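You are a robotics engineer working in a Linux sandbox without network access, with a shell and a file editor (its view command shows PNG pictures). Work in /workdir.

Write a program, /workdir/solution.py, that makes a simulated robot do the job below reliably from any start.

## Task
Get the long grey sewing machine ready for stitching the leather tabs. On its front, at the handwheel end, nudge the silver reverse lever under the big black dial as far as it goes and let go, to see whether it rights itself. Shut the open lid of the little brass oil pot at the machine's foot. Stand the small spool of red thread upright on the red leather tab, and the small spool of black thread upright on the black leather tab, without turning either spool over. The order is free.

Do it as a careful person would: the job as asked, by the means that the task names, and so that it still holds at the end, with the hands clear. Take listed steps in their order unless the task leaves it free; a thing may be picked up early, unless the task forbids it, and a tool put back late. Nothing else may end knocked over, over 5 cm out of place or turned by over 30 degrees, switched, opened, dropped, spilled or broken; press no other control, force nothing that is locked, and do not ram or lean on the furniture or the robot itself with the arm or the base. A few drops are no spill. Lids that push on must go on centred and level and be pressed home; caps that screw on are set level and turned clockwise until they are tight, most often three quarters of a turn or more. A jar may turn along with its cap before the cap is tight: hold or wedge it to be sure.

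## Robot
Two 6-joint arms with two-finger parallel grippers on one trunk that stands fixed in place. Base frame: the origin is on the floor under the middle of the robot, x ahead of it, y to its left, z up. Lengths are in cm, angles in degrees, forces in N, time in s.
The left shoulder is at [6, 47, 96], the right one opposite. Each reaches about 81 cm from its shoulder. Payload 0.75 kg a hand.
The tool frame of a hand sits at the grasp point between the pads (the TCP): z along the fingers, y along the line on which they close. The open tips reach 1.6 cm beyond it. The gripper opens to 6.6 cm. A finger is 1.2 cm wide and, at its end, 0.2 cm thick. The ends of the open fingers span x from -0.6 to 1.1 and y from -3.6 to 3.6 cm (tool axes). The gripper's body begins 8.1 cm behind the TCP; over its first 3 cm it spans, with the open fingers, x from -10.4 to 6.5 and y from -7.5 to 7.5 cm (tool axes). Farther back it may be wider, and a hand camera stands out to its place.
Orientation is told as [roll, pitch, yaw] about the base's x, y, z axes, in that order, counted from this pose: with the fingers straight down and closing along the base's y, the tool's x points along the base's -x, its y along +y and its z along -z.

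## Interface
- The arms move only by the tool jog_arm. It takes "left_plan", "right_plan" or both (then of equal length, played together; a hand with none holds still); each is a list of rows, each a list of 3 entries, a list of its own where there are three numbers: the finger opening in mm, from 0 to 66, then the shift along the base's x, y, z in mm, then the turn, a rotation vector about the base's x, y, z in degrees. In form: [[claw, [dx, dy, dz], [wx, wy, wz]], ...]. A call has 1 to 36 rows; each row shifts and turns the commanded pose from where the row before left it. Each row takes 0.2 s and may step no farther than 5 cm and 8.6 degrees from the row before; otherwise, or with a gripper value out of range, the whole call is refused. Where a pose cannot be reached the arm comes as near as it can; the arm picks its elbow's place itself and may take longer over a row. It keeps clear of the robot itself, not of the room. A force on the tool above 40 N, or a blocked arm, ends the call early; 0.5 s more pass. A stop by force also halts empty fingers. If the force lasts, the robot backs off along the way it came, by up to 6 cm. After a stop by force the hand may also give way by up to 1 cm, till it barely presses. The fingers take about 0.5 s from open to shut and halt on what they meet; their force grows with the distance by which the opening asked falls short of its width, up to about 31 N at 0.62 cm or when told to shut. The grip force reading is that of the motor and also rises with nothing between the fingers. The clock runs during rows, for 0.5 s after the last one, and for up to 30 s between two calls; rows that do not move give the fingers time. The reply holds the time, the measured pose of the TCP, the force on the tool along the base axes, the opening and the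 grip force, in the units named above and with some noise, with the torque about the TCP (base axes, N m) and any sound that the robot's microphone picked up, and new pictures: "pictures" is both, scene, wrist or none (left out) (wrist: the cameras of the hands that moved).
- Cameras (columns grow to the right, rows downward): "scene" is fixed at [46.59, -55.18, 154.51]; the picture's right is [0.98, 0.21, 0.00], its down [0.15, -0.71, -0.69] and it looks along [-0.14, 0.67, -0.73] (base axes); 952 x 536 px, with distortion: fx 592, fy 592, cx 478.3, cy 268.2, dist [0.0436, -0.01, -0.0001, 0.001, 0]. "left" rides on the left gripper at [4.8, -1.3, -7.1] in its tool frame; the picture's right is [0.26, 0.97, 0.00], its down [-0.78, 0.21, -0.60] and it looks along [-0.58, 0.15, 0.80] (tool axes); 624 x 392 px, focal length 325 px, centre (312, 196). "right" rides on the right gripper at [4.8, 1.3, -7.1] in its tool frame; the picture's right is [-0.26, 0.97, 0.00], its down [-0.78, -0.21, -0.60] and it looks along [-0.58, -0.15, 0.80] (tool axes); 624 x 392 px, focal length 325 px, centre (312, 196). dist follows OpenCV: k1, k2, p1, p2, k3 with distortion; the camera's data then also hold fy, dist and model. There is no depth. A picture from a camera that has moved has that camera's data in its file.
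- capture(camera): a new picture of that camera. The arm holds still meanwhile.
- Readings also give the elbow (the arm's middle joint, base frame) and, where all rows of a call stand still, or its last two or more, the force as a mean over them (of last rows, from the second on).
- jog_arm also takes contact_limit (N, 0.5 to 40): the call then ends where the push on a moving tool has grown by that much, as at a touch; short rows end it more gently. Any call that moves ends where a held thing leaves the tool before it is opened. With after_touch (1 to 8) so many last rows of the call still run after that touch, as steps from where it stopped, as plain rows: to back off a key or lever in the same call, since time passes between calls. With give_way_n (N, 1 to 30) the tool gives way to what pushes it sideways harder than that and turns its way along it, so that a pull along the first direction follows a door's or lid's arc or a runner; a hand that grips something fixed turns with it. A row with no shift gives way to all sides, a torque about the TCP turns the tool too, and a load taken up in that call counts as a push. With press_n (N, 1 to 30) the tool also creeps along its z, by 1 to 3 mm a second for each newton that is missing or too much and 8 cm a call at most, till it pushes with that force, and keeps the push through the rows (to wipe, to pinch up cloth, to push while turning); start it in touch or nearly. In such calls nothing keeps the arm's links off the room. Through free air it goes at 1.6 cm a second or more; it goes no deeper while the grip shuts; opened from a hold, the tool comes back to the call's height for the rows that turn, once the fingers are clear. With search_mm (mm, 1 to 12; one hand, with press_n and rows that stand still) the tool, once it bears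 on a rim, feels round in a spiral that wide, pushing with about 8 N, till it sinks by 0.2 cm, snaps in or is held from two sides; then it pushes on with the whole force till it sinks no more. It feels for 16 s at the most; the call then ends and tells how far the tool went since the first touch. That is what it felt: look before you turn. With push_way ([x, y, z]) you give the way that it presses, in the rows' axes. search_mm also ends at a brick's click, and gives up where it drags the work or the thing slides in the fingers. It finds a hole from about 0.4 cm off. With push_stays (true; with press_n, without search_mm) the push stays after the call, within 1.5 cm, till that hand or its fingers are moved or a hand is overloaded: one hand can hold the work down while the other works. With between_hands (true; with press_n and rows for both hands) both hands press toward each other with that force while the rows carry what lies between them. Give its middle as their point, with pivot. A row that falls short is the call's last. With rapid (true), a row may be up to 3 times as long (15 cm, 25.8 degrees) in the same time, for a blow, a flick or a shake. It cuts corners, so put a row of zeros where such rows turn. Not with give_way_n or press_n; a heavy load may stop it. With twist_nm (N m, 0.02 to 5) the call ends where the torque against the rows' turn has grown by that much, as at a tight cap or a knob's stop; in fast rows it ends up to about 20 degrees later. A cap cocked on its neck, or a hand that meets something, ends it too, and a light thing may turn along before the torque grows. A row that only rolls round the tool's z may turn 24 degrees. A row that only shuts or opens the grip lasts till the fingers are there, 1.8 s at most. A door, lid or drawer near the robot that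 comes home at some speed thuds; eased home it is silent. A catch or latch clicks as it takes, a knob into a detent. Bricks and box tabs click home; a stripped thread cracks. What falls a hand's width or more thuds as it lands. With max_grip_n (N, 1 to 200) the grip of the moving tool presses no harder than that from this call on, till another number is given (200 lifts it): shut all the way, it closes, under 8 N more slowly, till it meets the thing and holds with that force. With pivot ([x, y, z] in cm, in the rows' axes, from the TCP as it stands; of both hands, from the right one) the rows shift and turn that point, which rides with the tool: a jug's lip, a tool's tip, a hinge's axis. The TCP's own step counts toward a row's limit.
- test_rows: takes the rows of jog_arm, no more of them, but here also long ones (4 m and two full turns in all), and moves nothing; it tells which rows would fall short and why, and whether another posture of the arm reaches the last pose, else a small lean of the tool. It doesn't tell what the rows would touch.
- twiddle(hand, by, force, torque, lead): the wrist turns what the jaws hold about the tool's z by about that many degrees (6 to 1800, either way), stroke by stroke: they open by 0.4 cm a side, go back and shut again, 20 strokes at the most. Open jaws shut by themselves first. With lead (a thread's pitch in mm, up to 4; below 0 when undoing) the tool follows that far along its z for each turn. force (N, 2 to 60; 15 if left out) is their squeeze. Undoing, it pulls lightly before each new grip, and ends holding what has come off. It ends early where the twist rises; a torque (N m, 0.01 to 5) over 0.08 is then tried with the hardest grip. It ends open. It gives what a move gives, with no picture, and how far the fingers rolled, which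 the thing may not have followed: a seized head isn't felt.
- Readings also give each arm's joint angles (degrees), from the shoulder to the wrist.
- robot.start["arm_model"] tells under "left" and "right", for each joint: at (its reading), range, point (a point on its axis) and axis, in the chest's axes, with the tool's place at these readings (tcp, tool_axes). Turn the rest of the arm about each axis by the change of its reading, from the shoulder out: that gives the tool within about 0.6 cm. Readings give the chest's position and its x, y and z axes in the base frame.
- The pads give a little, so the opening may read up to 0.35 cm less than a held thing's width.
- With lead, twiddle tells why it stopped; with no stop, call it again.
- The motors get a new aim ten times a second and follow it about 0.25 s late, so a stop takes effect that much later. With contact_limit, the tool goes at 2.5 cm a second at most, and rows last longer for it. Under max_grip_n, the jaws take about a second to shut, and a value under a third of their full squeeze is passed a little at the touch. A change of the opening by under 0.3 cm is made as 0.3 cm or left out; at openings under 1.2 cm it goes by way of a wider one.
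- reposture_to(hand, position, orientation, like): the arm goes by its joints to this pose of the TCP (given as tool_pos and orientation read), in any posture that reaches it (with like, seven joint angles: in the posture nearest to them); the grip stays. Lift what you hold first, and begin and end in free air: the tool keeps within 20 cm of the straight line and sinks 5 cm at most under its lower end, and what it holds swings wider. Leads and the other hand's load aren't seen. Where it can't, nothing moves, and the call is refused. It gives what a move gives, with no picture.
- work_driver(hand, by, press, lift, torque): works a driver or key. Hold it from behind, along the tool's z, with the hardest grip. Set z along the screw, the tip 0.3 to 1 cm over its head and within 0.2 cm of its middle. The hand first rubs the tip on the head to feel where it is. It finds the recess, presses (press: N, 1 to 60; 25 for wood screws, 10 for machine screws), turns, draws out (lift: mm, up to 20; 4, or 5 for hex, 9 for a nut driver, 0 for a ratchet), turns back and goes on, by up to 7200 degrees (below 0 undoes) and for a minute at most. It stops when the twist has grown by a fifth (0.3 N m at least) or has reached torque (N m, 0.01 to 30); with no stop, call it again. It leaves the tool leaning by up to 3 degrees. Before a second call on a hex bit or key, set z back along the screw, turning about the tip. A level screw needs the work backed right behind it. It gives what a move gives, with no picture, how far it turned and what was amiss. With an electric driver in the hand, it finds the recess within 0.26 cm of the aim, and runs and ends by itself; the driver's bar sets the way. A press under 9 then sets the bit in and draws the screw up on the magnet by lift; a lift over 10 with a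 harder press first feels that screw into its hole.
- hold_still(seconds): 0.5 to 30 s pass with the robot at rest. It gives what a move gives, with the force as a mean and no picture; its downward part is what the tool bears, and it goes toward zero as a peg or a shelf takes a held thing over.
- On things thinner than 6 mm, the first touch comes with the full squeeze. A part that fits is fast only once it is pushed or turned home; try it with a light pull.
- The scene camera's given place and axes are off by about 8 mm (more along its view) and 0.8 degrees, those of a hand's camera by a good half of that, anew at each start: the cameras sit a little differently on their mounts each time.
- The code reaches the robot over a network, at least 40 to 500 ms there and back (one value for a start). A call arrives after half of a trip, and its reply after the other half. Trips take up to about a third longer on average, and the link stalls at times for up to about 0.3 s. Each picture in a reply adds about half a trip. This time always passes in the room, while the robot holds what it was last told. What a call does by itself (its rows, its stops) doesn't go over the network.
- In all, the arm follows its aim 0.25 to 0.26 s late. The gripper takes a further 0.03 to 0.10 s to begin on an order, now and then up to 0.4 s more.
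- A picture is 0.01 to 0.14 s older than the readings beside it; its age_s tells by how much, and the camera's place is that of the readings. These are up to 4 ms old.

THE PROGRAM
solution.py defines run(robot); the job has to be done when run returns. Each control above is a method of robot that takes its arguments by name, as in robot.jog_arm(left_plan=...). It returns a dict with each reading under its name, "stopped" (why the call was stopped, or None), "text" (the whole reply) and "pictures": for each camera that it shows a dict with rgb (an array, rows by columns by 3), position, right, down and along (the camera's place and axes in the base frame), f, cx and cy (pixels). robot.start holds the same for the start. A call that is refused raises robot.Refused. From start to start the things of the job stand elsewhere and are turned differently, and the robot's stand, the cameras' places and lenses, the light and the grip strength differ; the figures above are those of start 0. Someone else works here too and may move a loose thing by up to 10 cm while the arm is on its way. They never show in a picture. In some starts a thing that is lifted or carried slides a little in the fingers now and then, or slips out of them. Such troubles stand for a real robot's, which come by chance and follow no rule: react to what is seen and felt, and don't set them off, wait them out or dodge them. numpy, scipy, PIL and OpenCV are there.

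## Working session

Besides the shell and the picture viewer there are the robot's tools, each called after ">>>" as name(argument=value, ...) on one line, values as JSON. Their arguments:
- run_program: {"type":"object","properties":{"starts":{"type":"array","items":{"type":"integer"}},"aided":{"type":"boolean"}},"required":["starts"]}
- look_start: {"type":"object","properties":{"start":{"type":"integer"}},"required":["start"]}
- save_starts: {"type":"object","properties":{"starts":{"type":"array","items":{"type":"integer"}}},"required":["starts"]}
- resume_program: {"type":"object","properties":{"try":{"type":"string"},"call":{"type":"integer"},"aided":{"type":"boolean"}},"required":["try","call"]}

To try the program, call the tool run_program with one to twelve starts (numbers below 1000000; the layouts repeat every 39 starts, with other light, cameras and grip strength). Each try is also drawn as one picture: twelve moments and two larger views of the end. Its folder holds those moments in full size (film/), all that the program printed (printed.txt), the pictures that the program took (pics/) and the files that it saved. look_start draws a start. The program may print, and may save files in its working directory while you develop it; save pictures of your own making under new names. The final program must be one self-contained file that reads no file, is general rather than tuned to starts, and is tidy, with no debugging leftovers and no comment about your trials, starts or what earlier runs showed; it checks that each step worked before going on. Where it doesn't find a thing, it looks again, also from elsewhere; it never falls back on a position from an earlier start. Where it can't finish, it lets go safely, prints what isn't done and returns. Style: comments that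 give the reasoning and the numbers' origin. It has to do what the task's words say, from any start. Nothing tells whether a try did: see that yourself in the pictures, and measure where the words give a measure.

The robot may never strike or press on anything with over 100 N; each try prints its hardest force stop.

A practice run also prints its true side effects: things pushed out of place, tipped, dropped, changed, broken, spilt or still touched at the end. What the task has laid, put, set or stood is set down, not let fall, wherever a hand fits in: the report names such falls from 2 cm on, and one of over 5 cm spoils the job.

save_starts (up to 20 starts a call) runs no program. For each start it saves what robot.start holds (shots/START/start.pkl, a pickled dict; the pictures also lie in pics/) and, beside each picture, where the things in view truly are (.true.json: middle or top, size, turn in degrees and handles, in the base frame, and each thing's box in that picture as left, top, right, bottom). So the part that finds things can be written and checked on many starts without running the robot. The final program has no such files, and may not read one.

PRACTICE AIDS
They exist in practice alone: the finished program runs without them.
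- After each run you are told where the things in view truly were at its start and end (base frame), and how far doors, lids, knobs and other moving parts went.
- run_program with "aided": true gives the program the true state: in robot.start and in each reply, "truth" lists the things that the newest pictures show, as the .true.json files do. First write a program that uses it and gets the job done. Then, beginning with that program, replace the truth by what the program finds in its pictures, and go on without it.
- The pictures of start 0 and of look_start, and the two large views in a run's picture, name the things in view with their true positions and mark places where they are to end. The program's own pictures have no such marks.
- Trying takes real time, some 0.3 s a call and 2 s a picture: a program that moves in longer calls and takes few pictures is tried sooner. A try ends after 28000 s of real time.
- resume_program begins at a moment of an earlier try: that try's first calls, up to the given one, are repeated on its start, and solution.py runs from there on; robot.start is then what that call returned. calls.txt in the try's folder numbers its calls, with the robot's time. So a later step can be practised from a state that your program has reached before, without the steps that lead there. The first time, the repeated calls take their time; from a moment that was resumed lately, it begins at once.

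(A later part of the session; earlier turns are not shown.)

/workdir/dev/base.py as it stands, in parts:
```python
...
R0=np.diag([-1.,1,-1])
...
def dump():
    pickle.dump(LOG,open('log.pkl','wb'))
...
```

View /workdir/view/z.png

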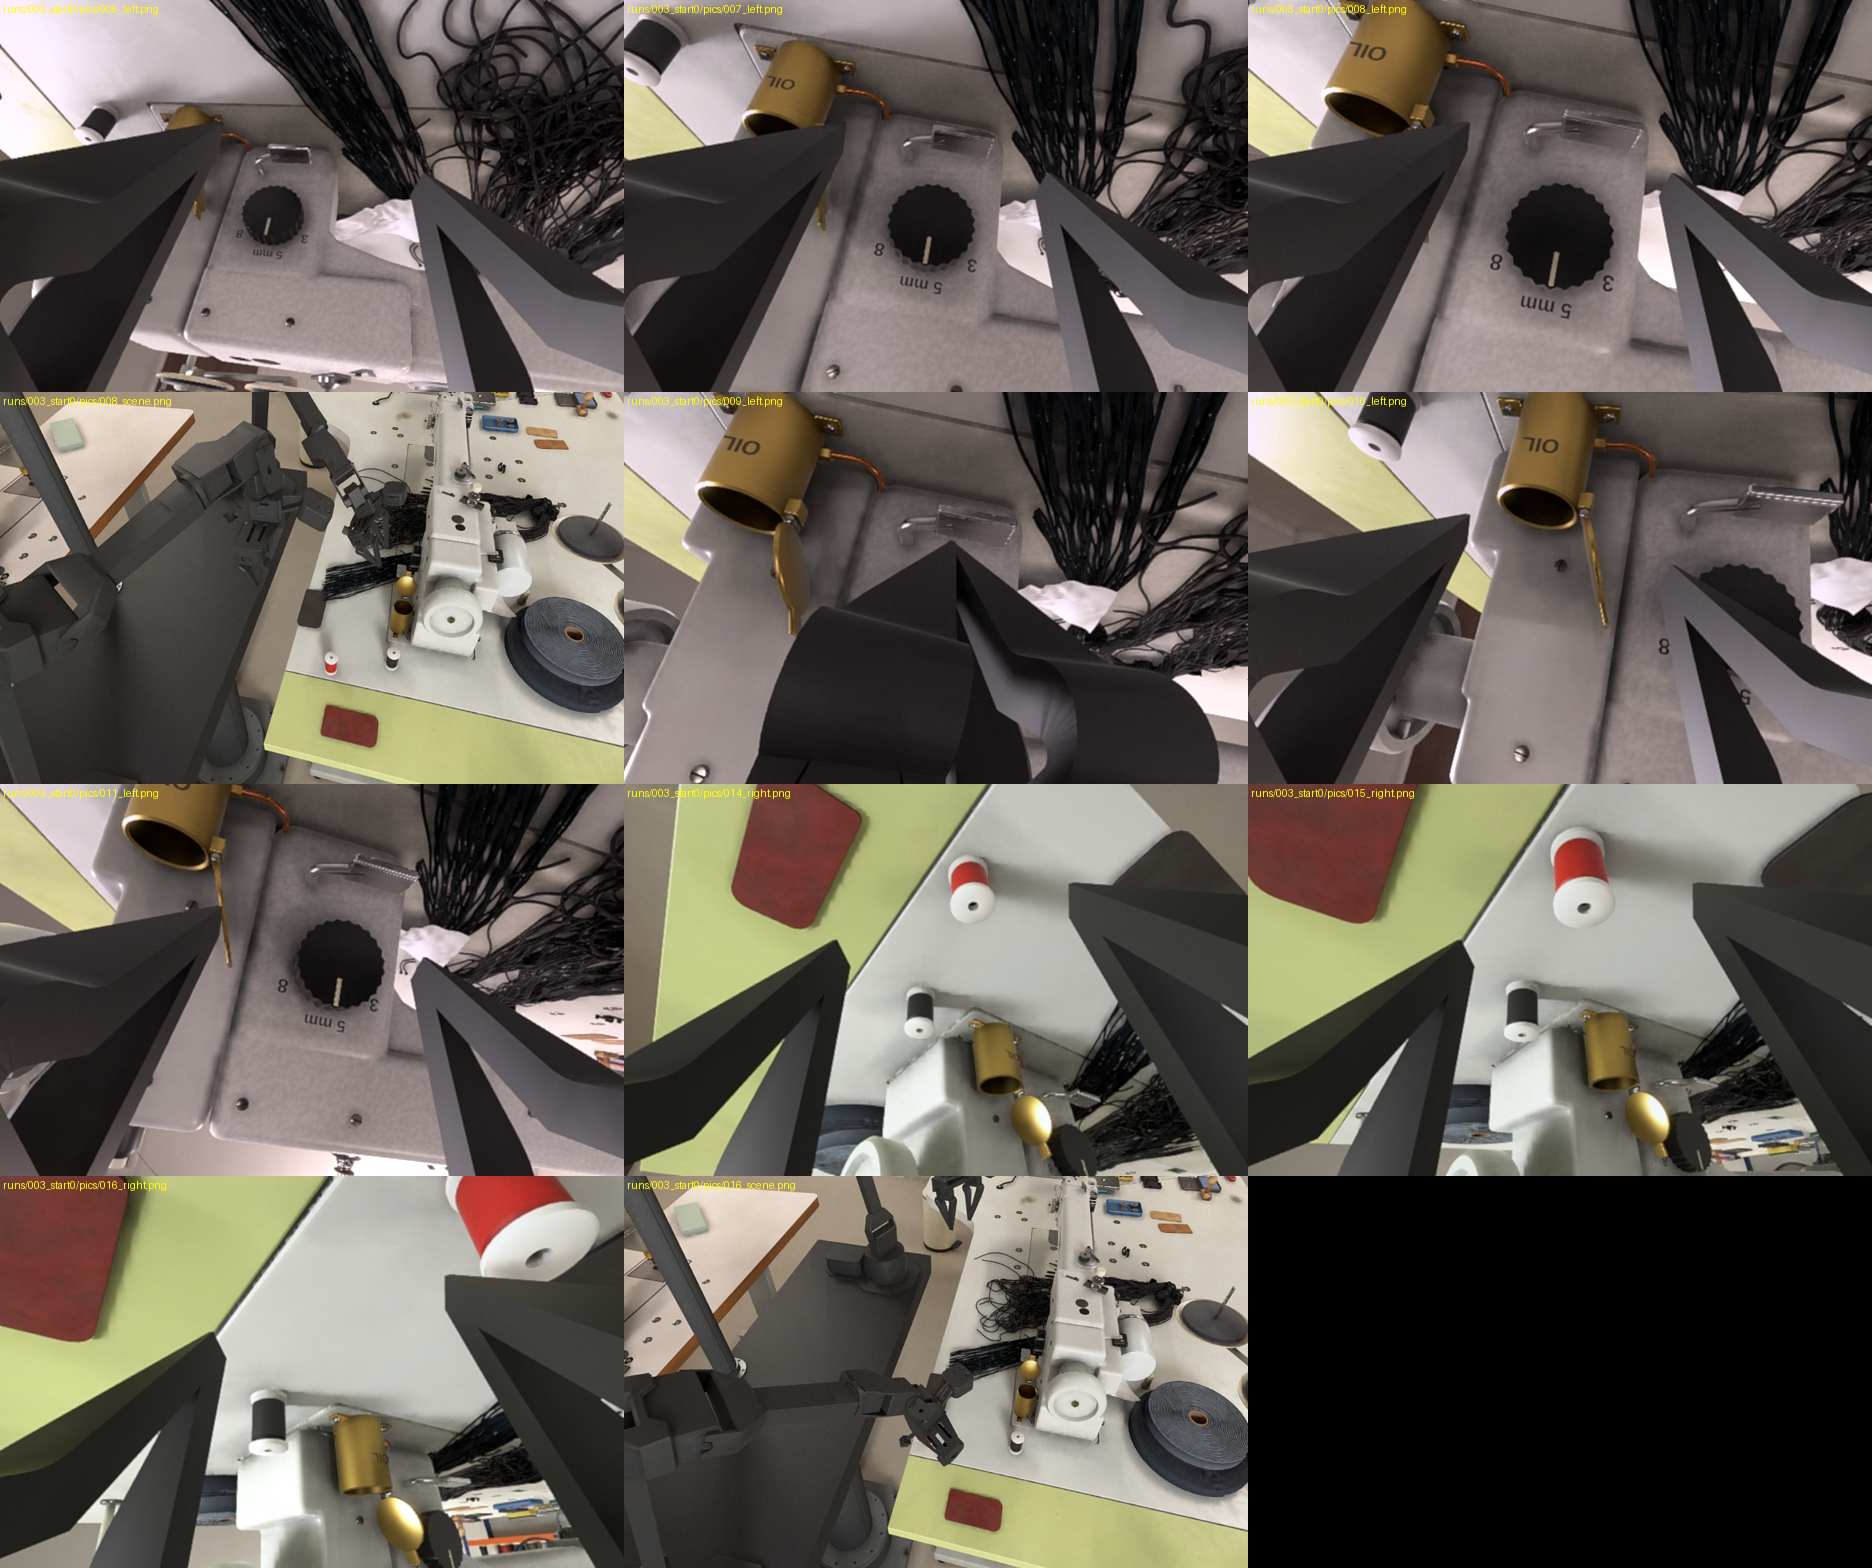

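```bash
cd /workdir; cat > dev/zoom.py <<'E'
import sys,numpy as np
from PIL import Image,ImageDraw
def zoom(f,box,k,grid=20,gamma=0.7):
    im=(Image.open(f) if isinstance(f,str) else Image.fromarray(f)).convert('RGB').crop(box)
    a=(np.array(im)/255.)**gamma*255
    im=Image.fromarray(a.astype('uint8')).resize((im.width*k,im.height*k),Image.BICUBIC)
    d=ImageDraw.Draw(im)
    if grid:
      for x in range((box[0]//grid+1)*grid,box[2],grid):
        d.text(((x-box[0]+.5)*k-8,0),str(x),fill=(255,255,0))
        for y in range((box[1]//grid+1)*grid,box[3],grid):
            X,Y=(x-box[0]+.5)*k,(y-box[1]+.5)*k; d.ellipse((X-1,Y-1,X+1,Y+1),fill=(0,255,0))
      for y in range((box[1]//grid+1)*grid,box[3],grid): d.text((0,(y-box[1]+.5)*k-5),str(y),fill=(255,255,0))
    return im
def side(ims,out='view/z.png',cols=None):
    cols=cols or len(ims)
    w=max(i.width for i in ims);h=max(i.height for i in ims)
    o=Image.new('RGB',(w*cols,h*((len(ims)+cols-1)//cols)))
    for n,i in enumerate(ims): o.paste(i,((n%cols)*w,(n//cols)*h))
    o.save(out)
E
python3 -c "
import sys; sys.path.insert(0,'dev')
from zoom import *
side([zoom('runs/003_start0/pics/010_left.png',(200,0,624,392),4)])
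"; grep -o '"name": "[a-z ]*"\|"box": [^]]*]' runs/003_start0/pics/*.json | head -3
python3 -c "
import pickle
L=pickle.load(open('runs/003_start0/log.pkl','rb'))
for t,s,r in L:
    if r['pictures']: print(t,[(x['name'],x.get('box'),x.get('boxes')) for x in r['truth']][:3], r['truth'][0].keys())
"
```

```text
 [('reverse lever', None, None), ('oil reservoir lid', None, None), ('thread spool', None, None)] dict_keys(['name', 'centre', 'handles', 'moves', 'axis', 'pivot', 'now', 'shut_open'])
 [('reverse lever', None, None), ('oil reservoir lid', None, None), ('thread spool', None, None)] dict_keys(['name', 'centre', 'handles', 'moves', 'axis', 'pivot', 'now', 'shut_open'])
b [('reverse lever', None, None), ('oil reservoir lid', None, None), ('thread spool', None, None)] dict_keys(['name', 'centre', 'handles', 'moves', 'axis', 'pivot', 'now', 'shut_open'])
c [('reverse lever', None, None), ('oil reservoir lid', None, None), ('thread spool', None, None)] dict_keys(['name', 'centre', 'handles', 'moves', 'axis', 'pivot', 'now', 'shut_open'])
d [('reverse lever', None, None), ('oil reservoir lid', None, None), ('thread spool', None, None)] dict_keys(['name', 'centre', 'handles', 'moves', 'axis', 'pivot', 'now', 'shut_open'])
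e [('reverse lever', None, None), ('oil reservoir lid', None, None), ('thread spool', None, None)] dict_keys(['name', 'centre', 'handles', 'moves', 'axis', 'pivot', 'now', 'shut_open'])
f [('reverse lever', None, None), ('oil reservoir lid', None, None), ('thread spool', None, None)] dict_keys(['name', 'centre', 'handles', 'moves', 'axis', 'pivot', 'now', 'shut_open'])
g [('reverse lever', None, None), ('oil reservoir lid', None, None), ('thread spool', None, None)] dict_keys(['name', 'centre', 'handles', 'moves', 'axis', 'pivot', 'now', 'shut_open'])
r1 [('reverse lever', None, None), ('oil reservoir lid', None, None), ('thread spool', None, None)] dict_keys(['name', 'centre', 'handles', 'moves', 'axis', 'pivot', 'now', 'shut_open'])
r2 [('reverse lever', None, None), ('oil reservoir lid', None, None), ('thread spool', None, None)] dict_keys(['name', 'centre', 'handles', 'moves', 'axis', 'pivot', 'now', 'shut_open'])
r3 [('reverse lever', None, None), ('oil reservoir lid', None, None), ('thread spool', None, None)] dict_keys(['name', 'centre', 'handles', 'moves', 'axis', 'pivot', 'now', 'shut_open'])
```

View /workdir/view/z.png

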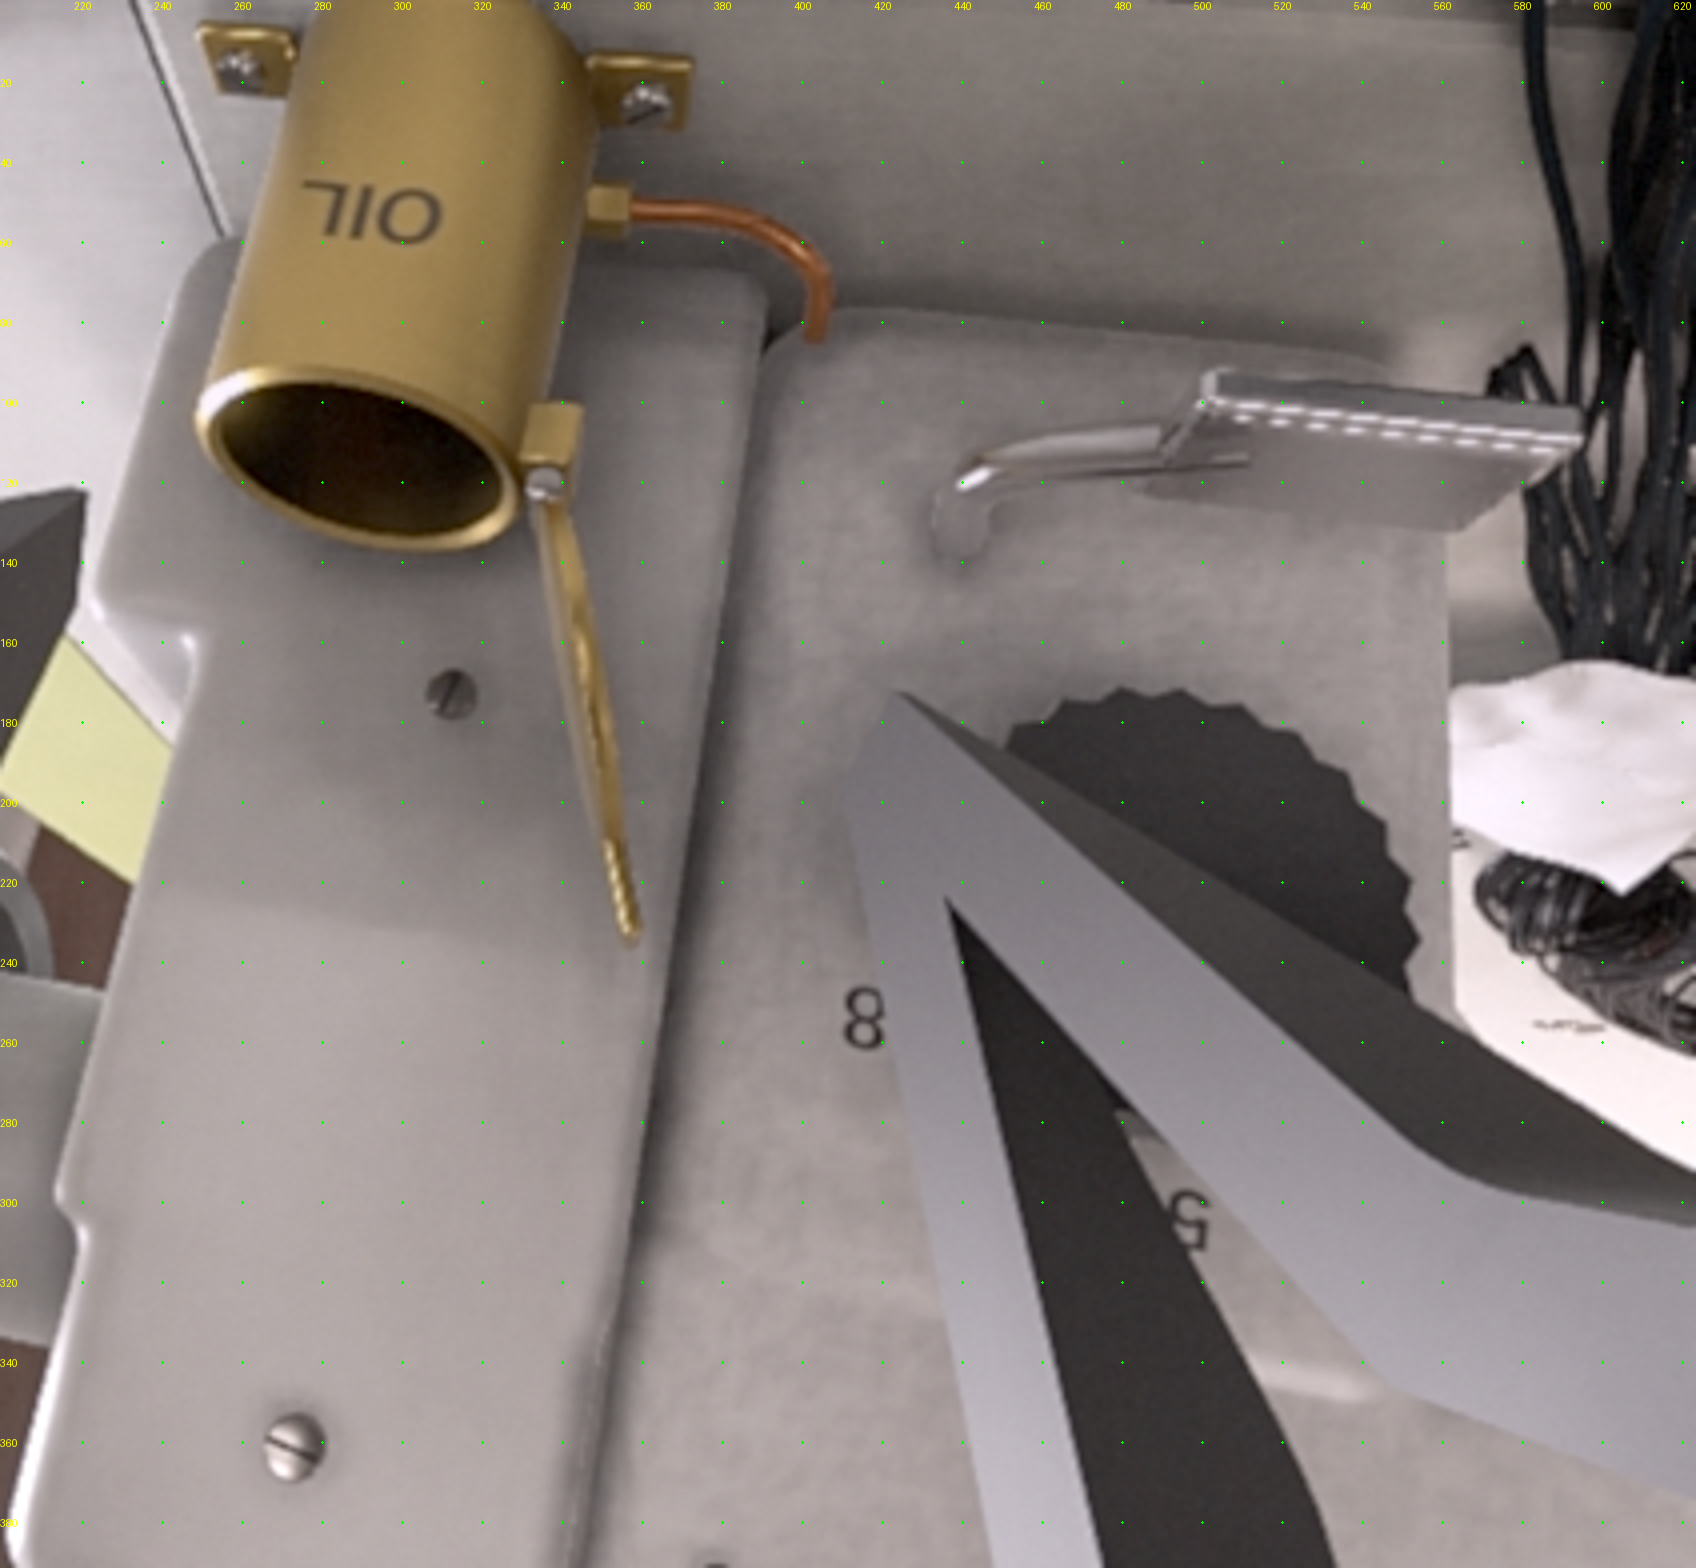

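```bash
cd /workdir; python3 -c "
import sys; sys.path.insert(0,'dev')
from zoom import *
side([zoom('runs/003_start0/pics/015_right.png',(280,30,400,160),6,10),zoom('runs/003_start0/pics/016_right.png',(430,0,610,130),5,10)])
import pickle,numpy as np
for s in range(0,26,5):
    d=pickle.load(open(f'shots/{s}/start.pkl','rb'))
    from base import *
    for side_ in ('left','right'):
        c=d['pictures'][side_];R=Rot.from_euler('xyz',d[side_+'_orientation'],degrees=True).as_matrix()@R0
        print(side_,(R.T@(c['position']-d[side_+'_tool_pos'])).round(2),(R.T@c['right']).round(3),(R.T@c['along']).round(3),c['f'],c['cx'],c['cy'])
"
```

```text
left [ 4.83 -1.26 -7.07] [ 0.256  0.967 -0.001] [-0.577  0.154  0.802] 324.7 312.0 196.0
right [ 4.83  1.28 -7.14] [-0.257  0.967  0.   ] [-0.576 -0.153  0.803] 324.7 312.0 196.0
left [ 4.83 -1.27 -7.13] [ 0.257  0.966 -0.001] [-0.577  0.154  0.802] 324.7 312.0 196.0
right [ 4.85  1.26 -7.16] [-0.257  0.967 -0.   ] [-0.578 -0.153  0.802] 324.7 312.0 196.0
left [ 4.82 -1.26 -7.08] [0.255 0.967 0.002] [-0.577  0.151  0.803] 324.7 312.0 196.0
right [ 4.84  1.25 -7.17] [-0.257  0.966  0.001] [-0.577 -0.154  0.802] 324.7 312.0 196.0
left [ 4.82 -1.26 -7.11] [0.255 0.967 0.   ] [-0.577  0.152  0.802] 324.7 312.0 196.0
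right [ 4.78  1.22 -7.14] [-0.255  0.967 -0.   ] [-0.576 -0.152  0.803] 324.7 312.0 196.0
left [ 4.92 -1.29 -6.97] [ 0.256  0.967 -0.001] [-0.576  0.153  0.803] 324.7 312.0 196.0
right [ 4.79  1.29 -7.17] [-0.256  0.967 -0.001] [-0.575 -0.151  0.804] 324.7 312.0 196.0
left [ 4.81 -1.25 -7.08] [ 0.256  0.967 -0.001] [-0.578  0.154  0.801] 324.7 312.0 196.0
right [ 4.82  1.29 -7.16] [-0.256  0.967 -0.   ] [-0.577 -0.153  0.802] 324.7 312.0 196.0
```

View /workdir/view/z.png

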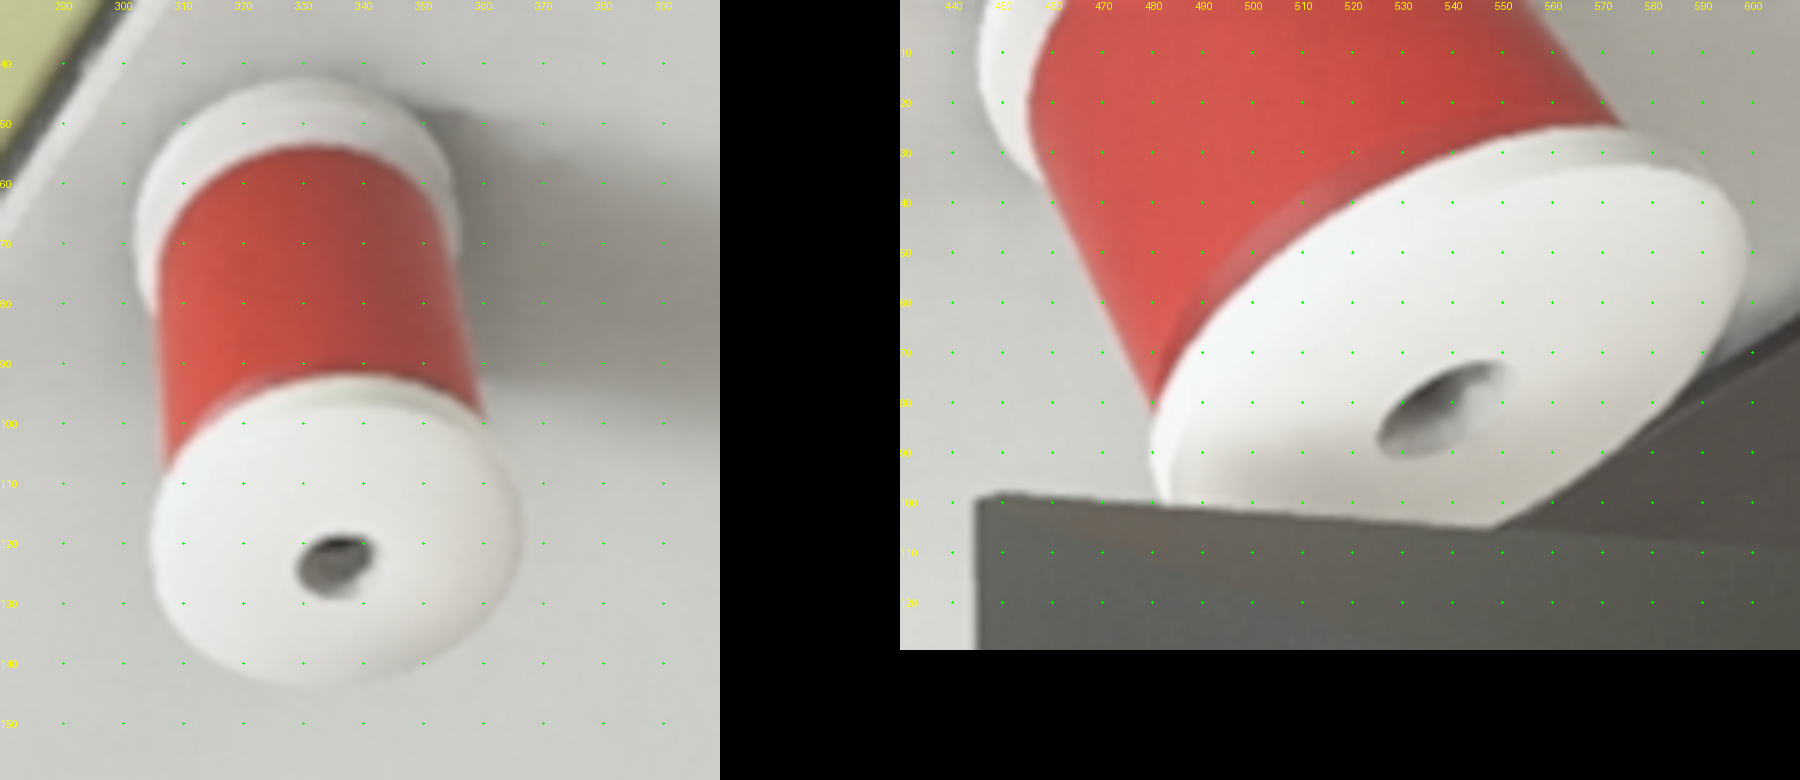

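```bash
cd /workdir; cat > dev/geo.py <<'E'
# development only: joint fit of shapes and true camera poses
import numpy as np, cv2, pickle, sys
from scipy.spatial.transform import Rotation as Rot
from scipy.optimize import least_squares
from scipy.ndimage import map_coordinates
sys.path.insert(0,'dev')
from zoom import *
R0=np.diag([-1.,1,-1])
def cyl(a,b,r,n=48):
    a=np.array(a,float);b=np.array(b,float);z=(b-a)/np.linalg.norm(b-a)
    x=np.cross(z,[.3,.5,.81]);x/=np.linalg.norm(x);y=np.cross(z,x)
    t=np.linspace(0,2*np.pi,n,endpoint=False)[:,None];c=r*(np.cos(t)*x+np.sin(t)*y)
    return np.vstack([a+c,b+c])
def box(lo,hi): return np.array([[x,y,z] for x in(lo[0],hi[0]) for y in(lo[1],hi[1]) for z in(lo[2],hi[2])],float)
def proj(c,q,P):
    # q: rotation (deg, base axes) about the camera, shift
    A=np.array([c['right'],c['down'],c['along']])@Rot.from_rotvec(q[:3],degrees=True).as_matrix().T
    d=(P-c['position']-q[3:])@A.T
    return d[:,:2]/d[:,2:]*c['f']+[c['cx']-.5,c['cy']-.5],d[:,2]
def feats(rgb):
    a=cv2.GaussianBlur(rgb.astype('f4'),(0,0),.7)
    return dict(dark=-a[...,1]/255,light=a[...,1]/255,brass=(a[...,0]+a[...,1]-2*a[...,2])/255)
def inside(h,p,m=0):
    e=np.roll(h,-1,0)-h;n=np.c_[e[:,1],-e[:,0]];n/=np.linalg.norm(n,axis=1)[:,None]+1e-9
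    return (((p[:,None]-h)*n).sum(2)).max(1)<m
def hull(uv): return cv2.convexHull(uv.astype('f4'),returnPoints=False)[:,0]
def samples(uv,n):
    i=hull(uv);j=np.roll(i,-1);e=uv[j]-uv[i];l=np.linalg.norm(e,axis=1);s=np.r_[0,np.cumsum(l)]
    t=(np.arange(n)+.5)/n*s[-1];k=np.searchsorted(s,t)-1
    return i[k],j[k],((t-s[k])/l[k])[:,None],np.c_[e[k,1],-e[k,0]]/l[k,None]
def search(F,p,n,L):
    t=np.arange(-L-1,L+1.01,.5);Q=p[:,None]+t[None,:,None]*n[:,None]
    v=map_coordinates(F,[Q[...,1],Q[...,0]],order=1,mode='nearest');g=v[:,:-4]-v[:,4:];t=t[2:-2]
    k=np.clip((g*np.exp(-(t/L)**2*.7)).argmax(1),1,len(t)-2);r=np.arange(len(p))
    a,b,c=g[r,k-1],g[r,k],g[r,k+1]
    return t[k]+.5*np.clip(.5*(a-c)/np.minimum(a-2*b+c,-1e-6),-1,1),b
E
cat > dev/geo1.py <<'E'
from geo import *
L=pickle.load(open('runs/003_start0/log.pkl','rb'))
P=[(t,s,r,r['pictures'][s]) for t,s,r in L if t in('b','c','d','e','f','g','r1','r2','r3')]
G=dict(dr=2.4,dx=53.9,py=7.0,pr=1.9,pt=88.5,pb=82.3,tr=1.25,t0=.4,t1=3.9,hr=.3,fr=1.4,lr=1.95,lc=2.3)
def parts(G,tag):
    o=dict(dial=(cyl([G['dx'],17.5,92.5],[55.7,17.5,92.5],G['dr']),'dark',[],60),
      pot=(cyl([53.3,G['py'],G['pb']],[53.3,G['py'],G['pt']],G['pr']),'brass',[],60))
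    for nm,(x,y) in dict(k=(52.3,-3.6),r=(39.4,-7.7) if tag!='r3' else (33.1,-5.7)).items():
        if nm=='r' and tag[0]!='r':continue
        o[nm+'top']=(cyl([x,y,82+G['t1']],[x,y,86.3],G['fr']),'light',[],40)
        o[nm+'thr']=(cyl([x,y,82+G['t0']],[x,y,82+G['t1']],G['tr']),'dark',[nm+'top'],50)
        o[nm+'hole']=(cyl([x,y,86.29],[x,y,86.3],G['hr']),'dark',[],12)
    return o
keys=['dr','dx','py','pr','pt','pb','tr','t0','t1','hr']
Q=np.zeros((len(P),6));Fs=[feats(p[3]['rgb']) for p in P]
def draw():
    ims=[]
    for n,(t,s,r,c) in enumerate(P):
        im=np.ascontiguousarray(c['rgb']).copy()
        for nm,(X,ch,occ,N) in parts(G,t).items():
            uv,z=proj(c,Q[n],X)
            if z.min()>1: cv2.polylines(im,[(uv[hull(uv)]*16).astype('i4')],True,(0,255,0),1,cv2.LINE_AA,4)
        ims.append(Image.fromarray(im))
    side(ims,cols=3)
for it,Ls in enumerate([22,16,12,8,6,4,3,3,2,2]):
    obs=[]
    for n,(t,s,r,c) in enumerate(P):
        pp=parts(G,t)
        for nm,(X,ch,occ,N) in pp.items():
            uv,z=proj(c,Q[n],X)
            if z.min()<1 or (it<3 and nm[1:]=='hole'): continue
            i,j,f,nr=samples(uv,N);p=uv[i]*(1-f)+uv[j]*f
            ok=(p[:,0]>3)&(p[:,0]<620)&(p[:,1]>3)&(p[:,1]<388)
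            for o in occ:
                u2,_=proj(c,Q[n],pp[o][0]);ok&=~inside(u2[hull(u2)],p,2)
            d,g=search(Fs[n][ch],p,nr,Ls);ok&=g>.04
            if ok.any():obs.append((n,nm,i[ok],j[ok],f[ok],nr[ok],(p+d[:,None]*nr)[ok]))
    free=keys if it>2 else []
    def res(x):
        g=dict(G);g.update(zip(free,x[6*len(P):]));q=x[:6*len(P)].reshape(-1,6);out=[];pp={t:parts(g,t) for t in('b','r1','r3')}
        for n,nm,i,j,f,nr,m in obs:
            t=P[n][0];X=pp[t if t=='r3' else 'r1' if t[0]=='r' else 'b'][nm][0]
            e=((proj(P[n][3],q[n],X[i]*(1-f)+X[j]*f)[0]-m)*nr).sum(1);s_=max(.7,Ls/4)
            out.append(np.sign(e)*np.sqrt(np.log1p((e/s_)**2)))
        return np.concatenate(out+[q[:,:3].ravel()/4,q[:,3:].ravel()/.8])
    x=least_squares(res,np.r_[Q.ravel(),[G[k] for k in free]],max_nfev=12).x
    Q=x[:6*len(P)].reshape(-1,6);G.update(zip(free,x[6*len(P):]))
print({k:round(float(v),3) for k,v in G.items()})
for n,(t,s,r,c) in enumerate(P):
    R=Rot.from_euler('xyz',r[s+'_orientation'],degrees=True).as_matrix()@R0
    v=np.array(r[s+'_tool_pos'])-c['position'];D=Rot.from_rotvec(Q[n,:3],degrees=True)
    e=Q[n,3:]+D.apply(v)-v
    print(t,'rot base',Q[n,:3].round(1),'tool',(R.T@Q[n,:3]).round(1),'tcp err',e.round(2),'tool',(R.T@e).round(2))
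pickle.dump((G,Q),open('dev/geo1.pkl','wb'))
draw()
E
PYTHONPATH=dev python3 dev/geo1.py
```

```text
Traceback (most recent call last):
  File "/workdir/dev/geo1.py", line 1, in <module>
    from geo import *
  File "/workdir/dev/geo.py", line 2, in <module>
    import numpy as np, cv2, pickle, sys
ModuleNotFoundError: No module named 'cv2'
```

View /workdir/view/z.png

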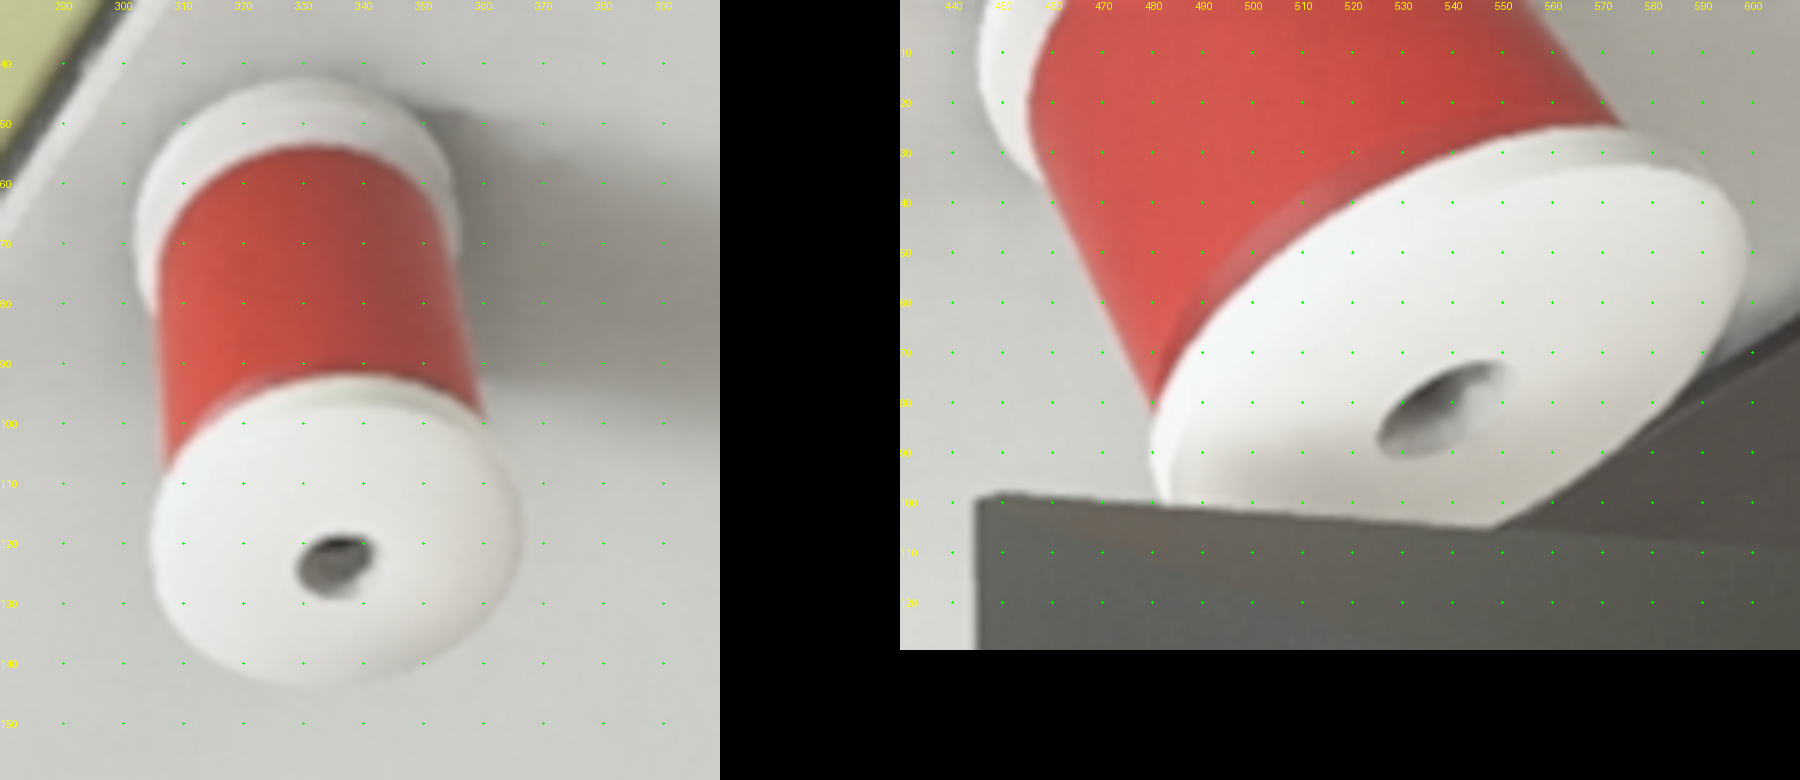

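```bash
cd /workdir; python3 dev/geo1.py
```

```text
{'dr': 2.68, 'dx': 53.914, 'py': 6.64, 'pr': 2.243, 'pt': 88.515, 'pb': 82.255, 'tr': 1.238, 't0': 0.768, 't1': 3.883, 'hr': 0.286, 'fr': 1.4, 'lr': 1.95, 'lc': 2.3}
b rot base [-3.2  1.8  0.7] tool [ 3.2  0.6 -1.9] tcp err [-0.85 -0.22  0.21] tool [ 0.61 -0.49 -0.45]
c rot base [-2.9  1.5  0.9] tool [ 2.3  1.  -2.3] tcp err [-0.98  0.09 -0.24] tool [ 0.97 -0.07 -0.28]
d rot base [-2.4  1.4  2.1] tool [ 0.9  1.  -3.2] tcp err [-1.05 -0.01 -0.23] tool [ 0.97 -0.19 -0.41]
e rot base [ 0.4  5.1 -8. ] tool [4.9 5.  6.3] tcp err [1.41 0.73 0.67] tool [-1.42  0.95  0.2 ]
f rot base [-2.6  1.6  0.8] tool [ 1.8  0.7 -2.5] tcp err [-0.85  0.48 -0.38] tool [ 0.98  0.18 -0.32]
g rot base [-6.9  2.   4.9] tool [ 1.6  2.2 -8.3] tcp err [-0.53 -0.25 -0.55] tool [ 0.76 -0.27  0.02]
r1 rot base [-2.6 -0.7  3.9] tool [ 1.7  1.4 -4.2] tcp err [ 0.75 -0.55 -0.43] tool [-0.08 -0.93  0.43]
r2 rot base [-2.9 -1.2  4. ] tool [ 1.4  1.3 -4.7] tcp err [ 0.72 -0.47 -0.52] tool [ 0.01 -0.85  0.53]
r3 rot base [-3.  -1.4  3.9] tool [ 1.2  1.2 -4.9] tcp err [ 0.53 -0.49 -0.49] tool [ 0.18 -0.73  0.44]
```

View /workdir/view/z.png

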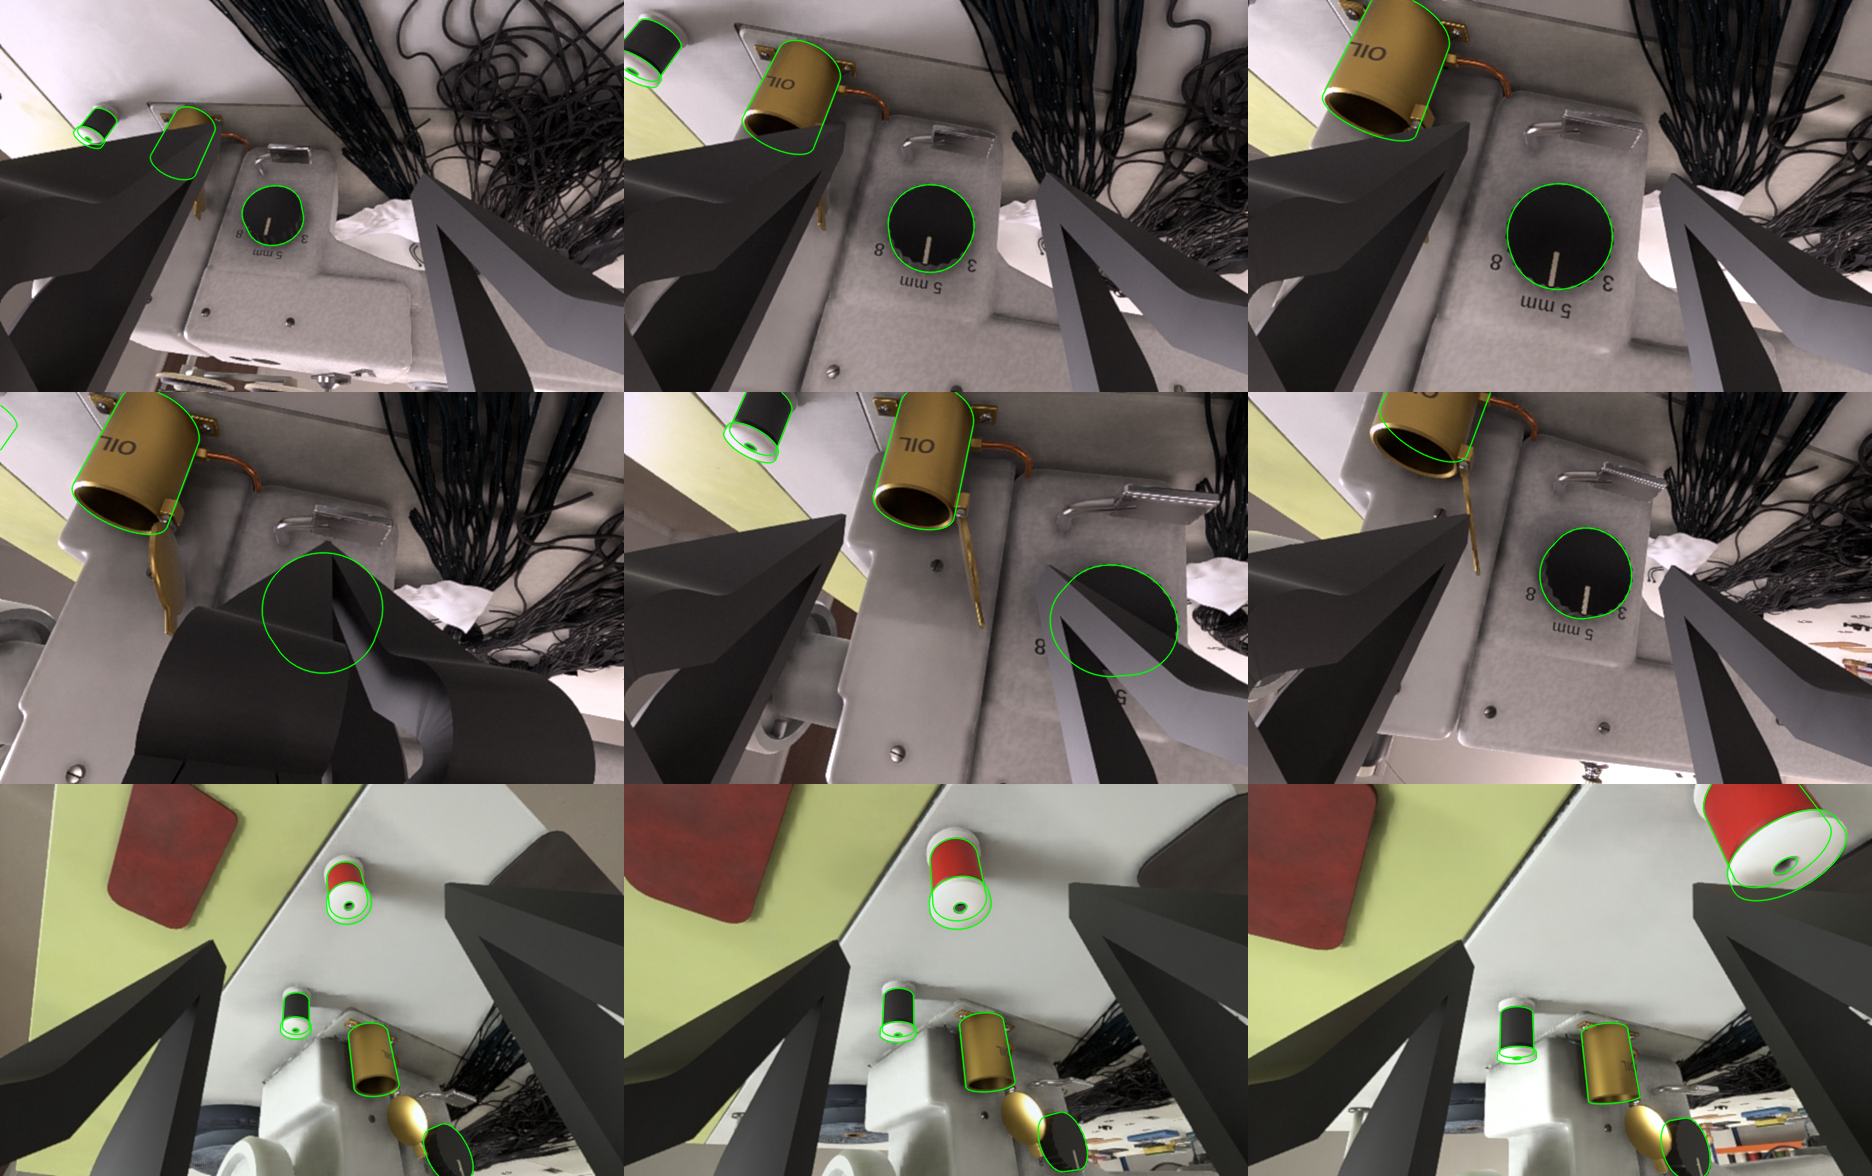

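```bash
cd /workdir; python3 -c "
import sys; sys.path.insert(0,'dev')
from zoom import *
side([zoom('runs/003_start0/pics/014_right.png',(150,130,270,250),6,10),zoom('runs/003_start0/pics/014_right.png',(410,70,530,190),6,10),zoom('shots/2/pics/000_left.png',(130,80,250,200),6,10),zoom('shots/5/pics/000_left.png',(370,130,490,250),6,10)],cols=2)
"
```

```text
(no output)
```

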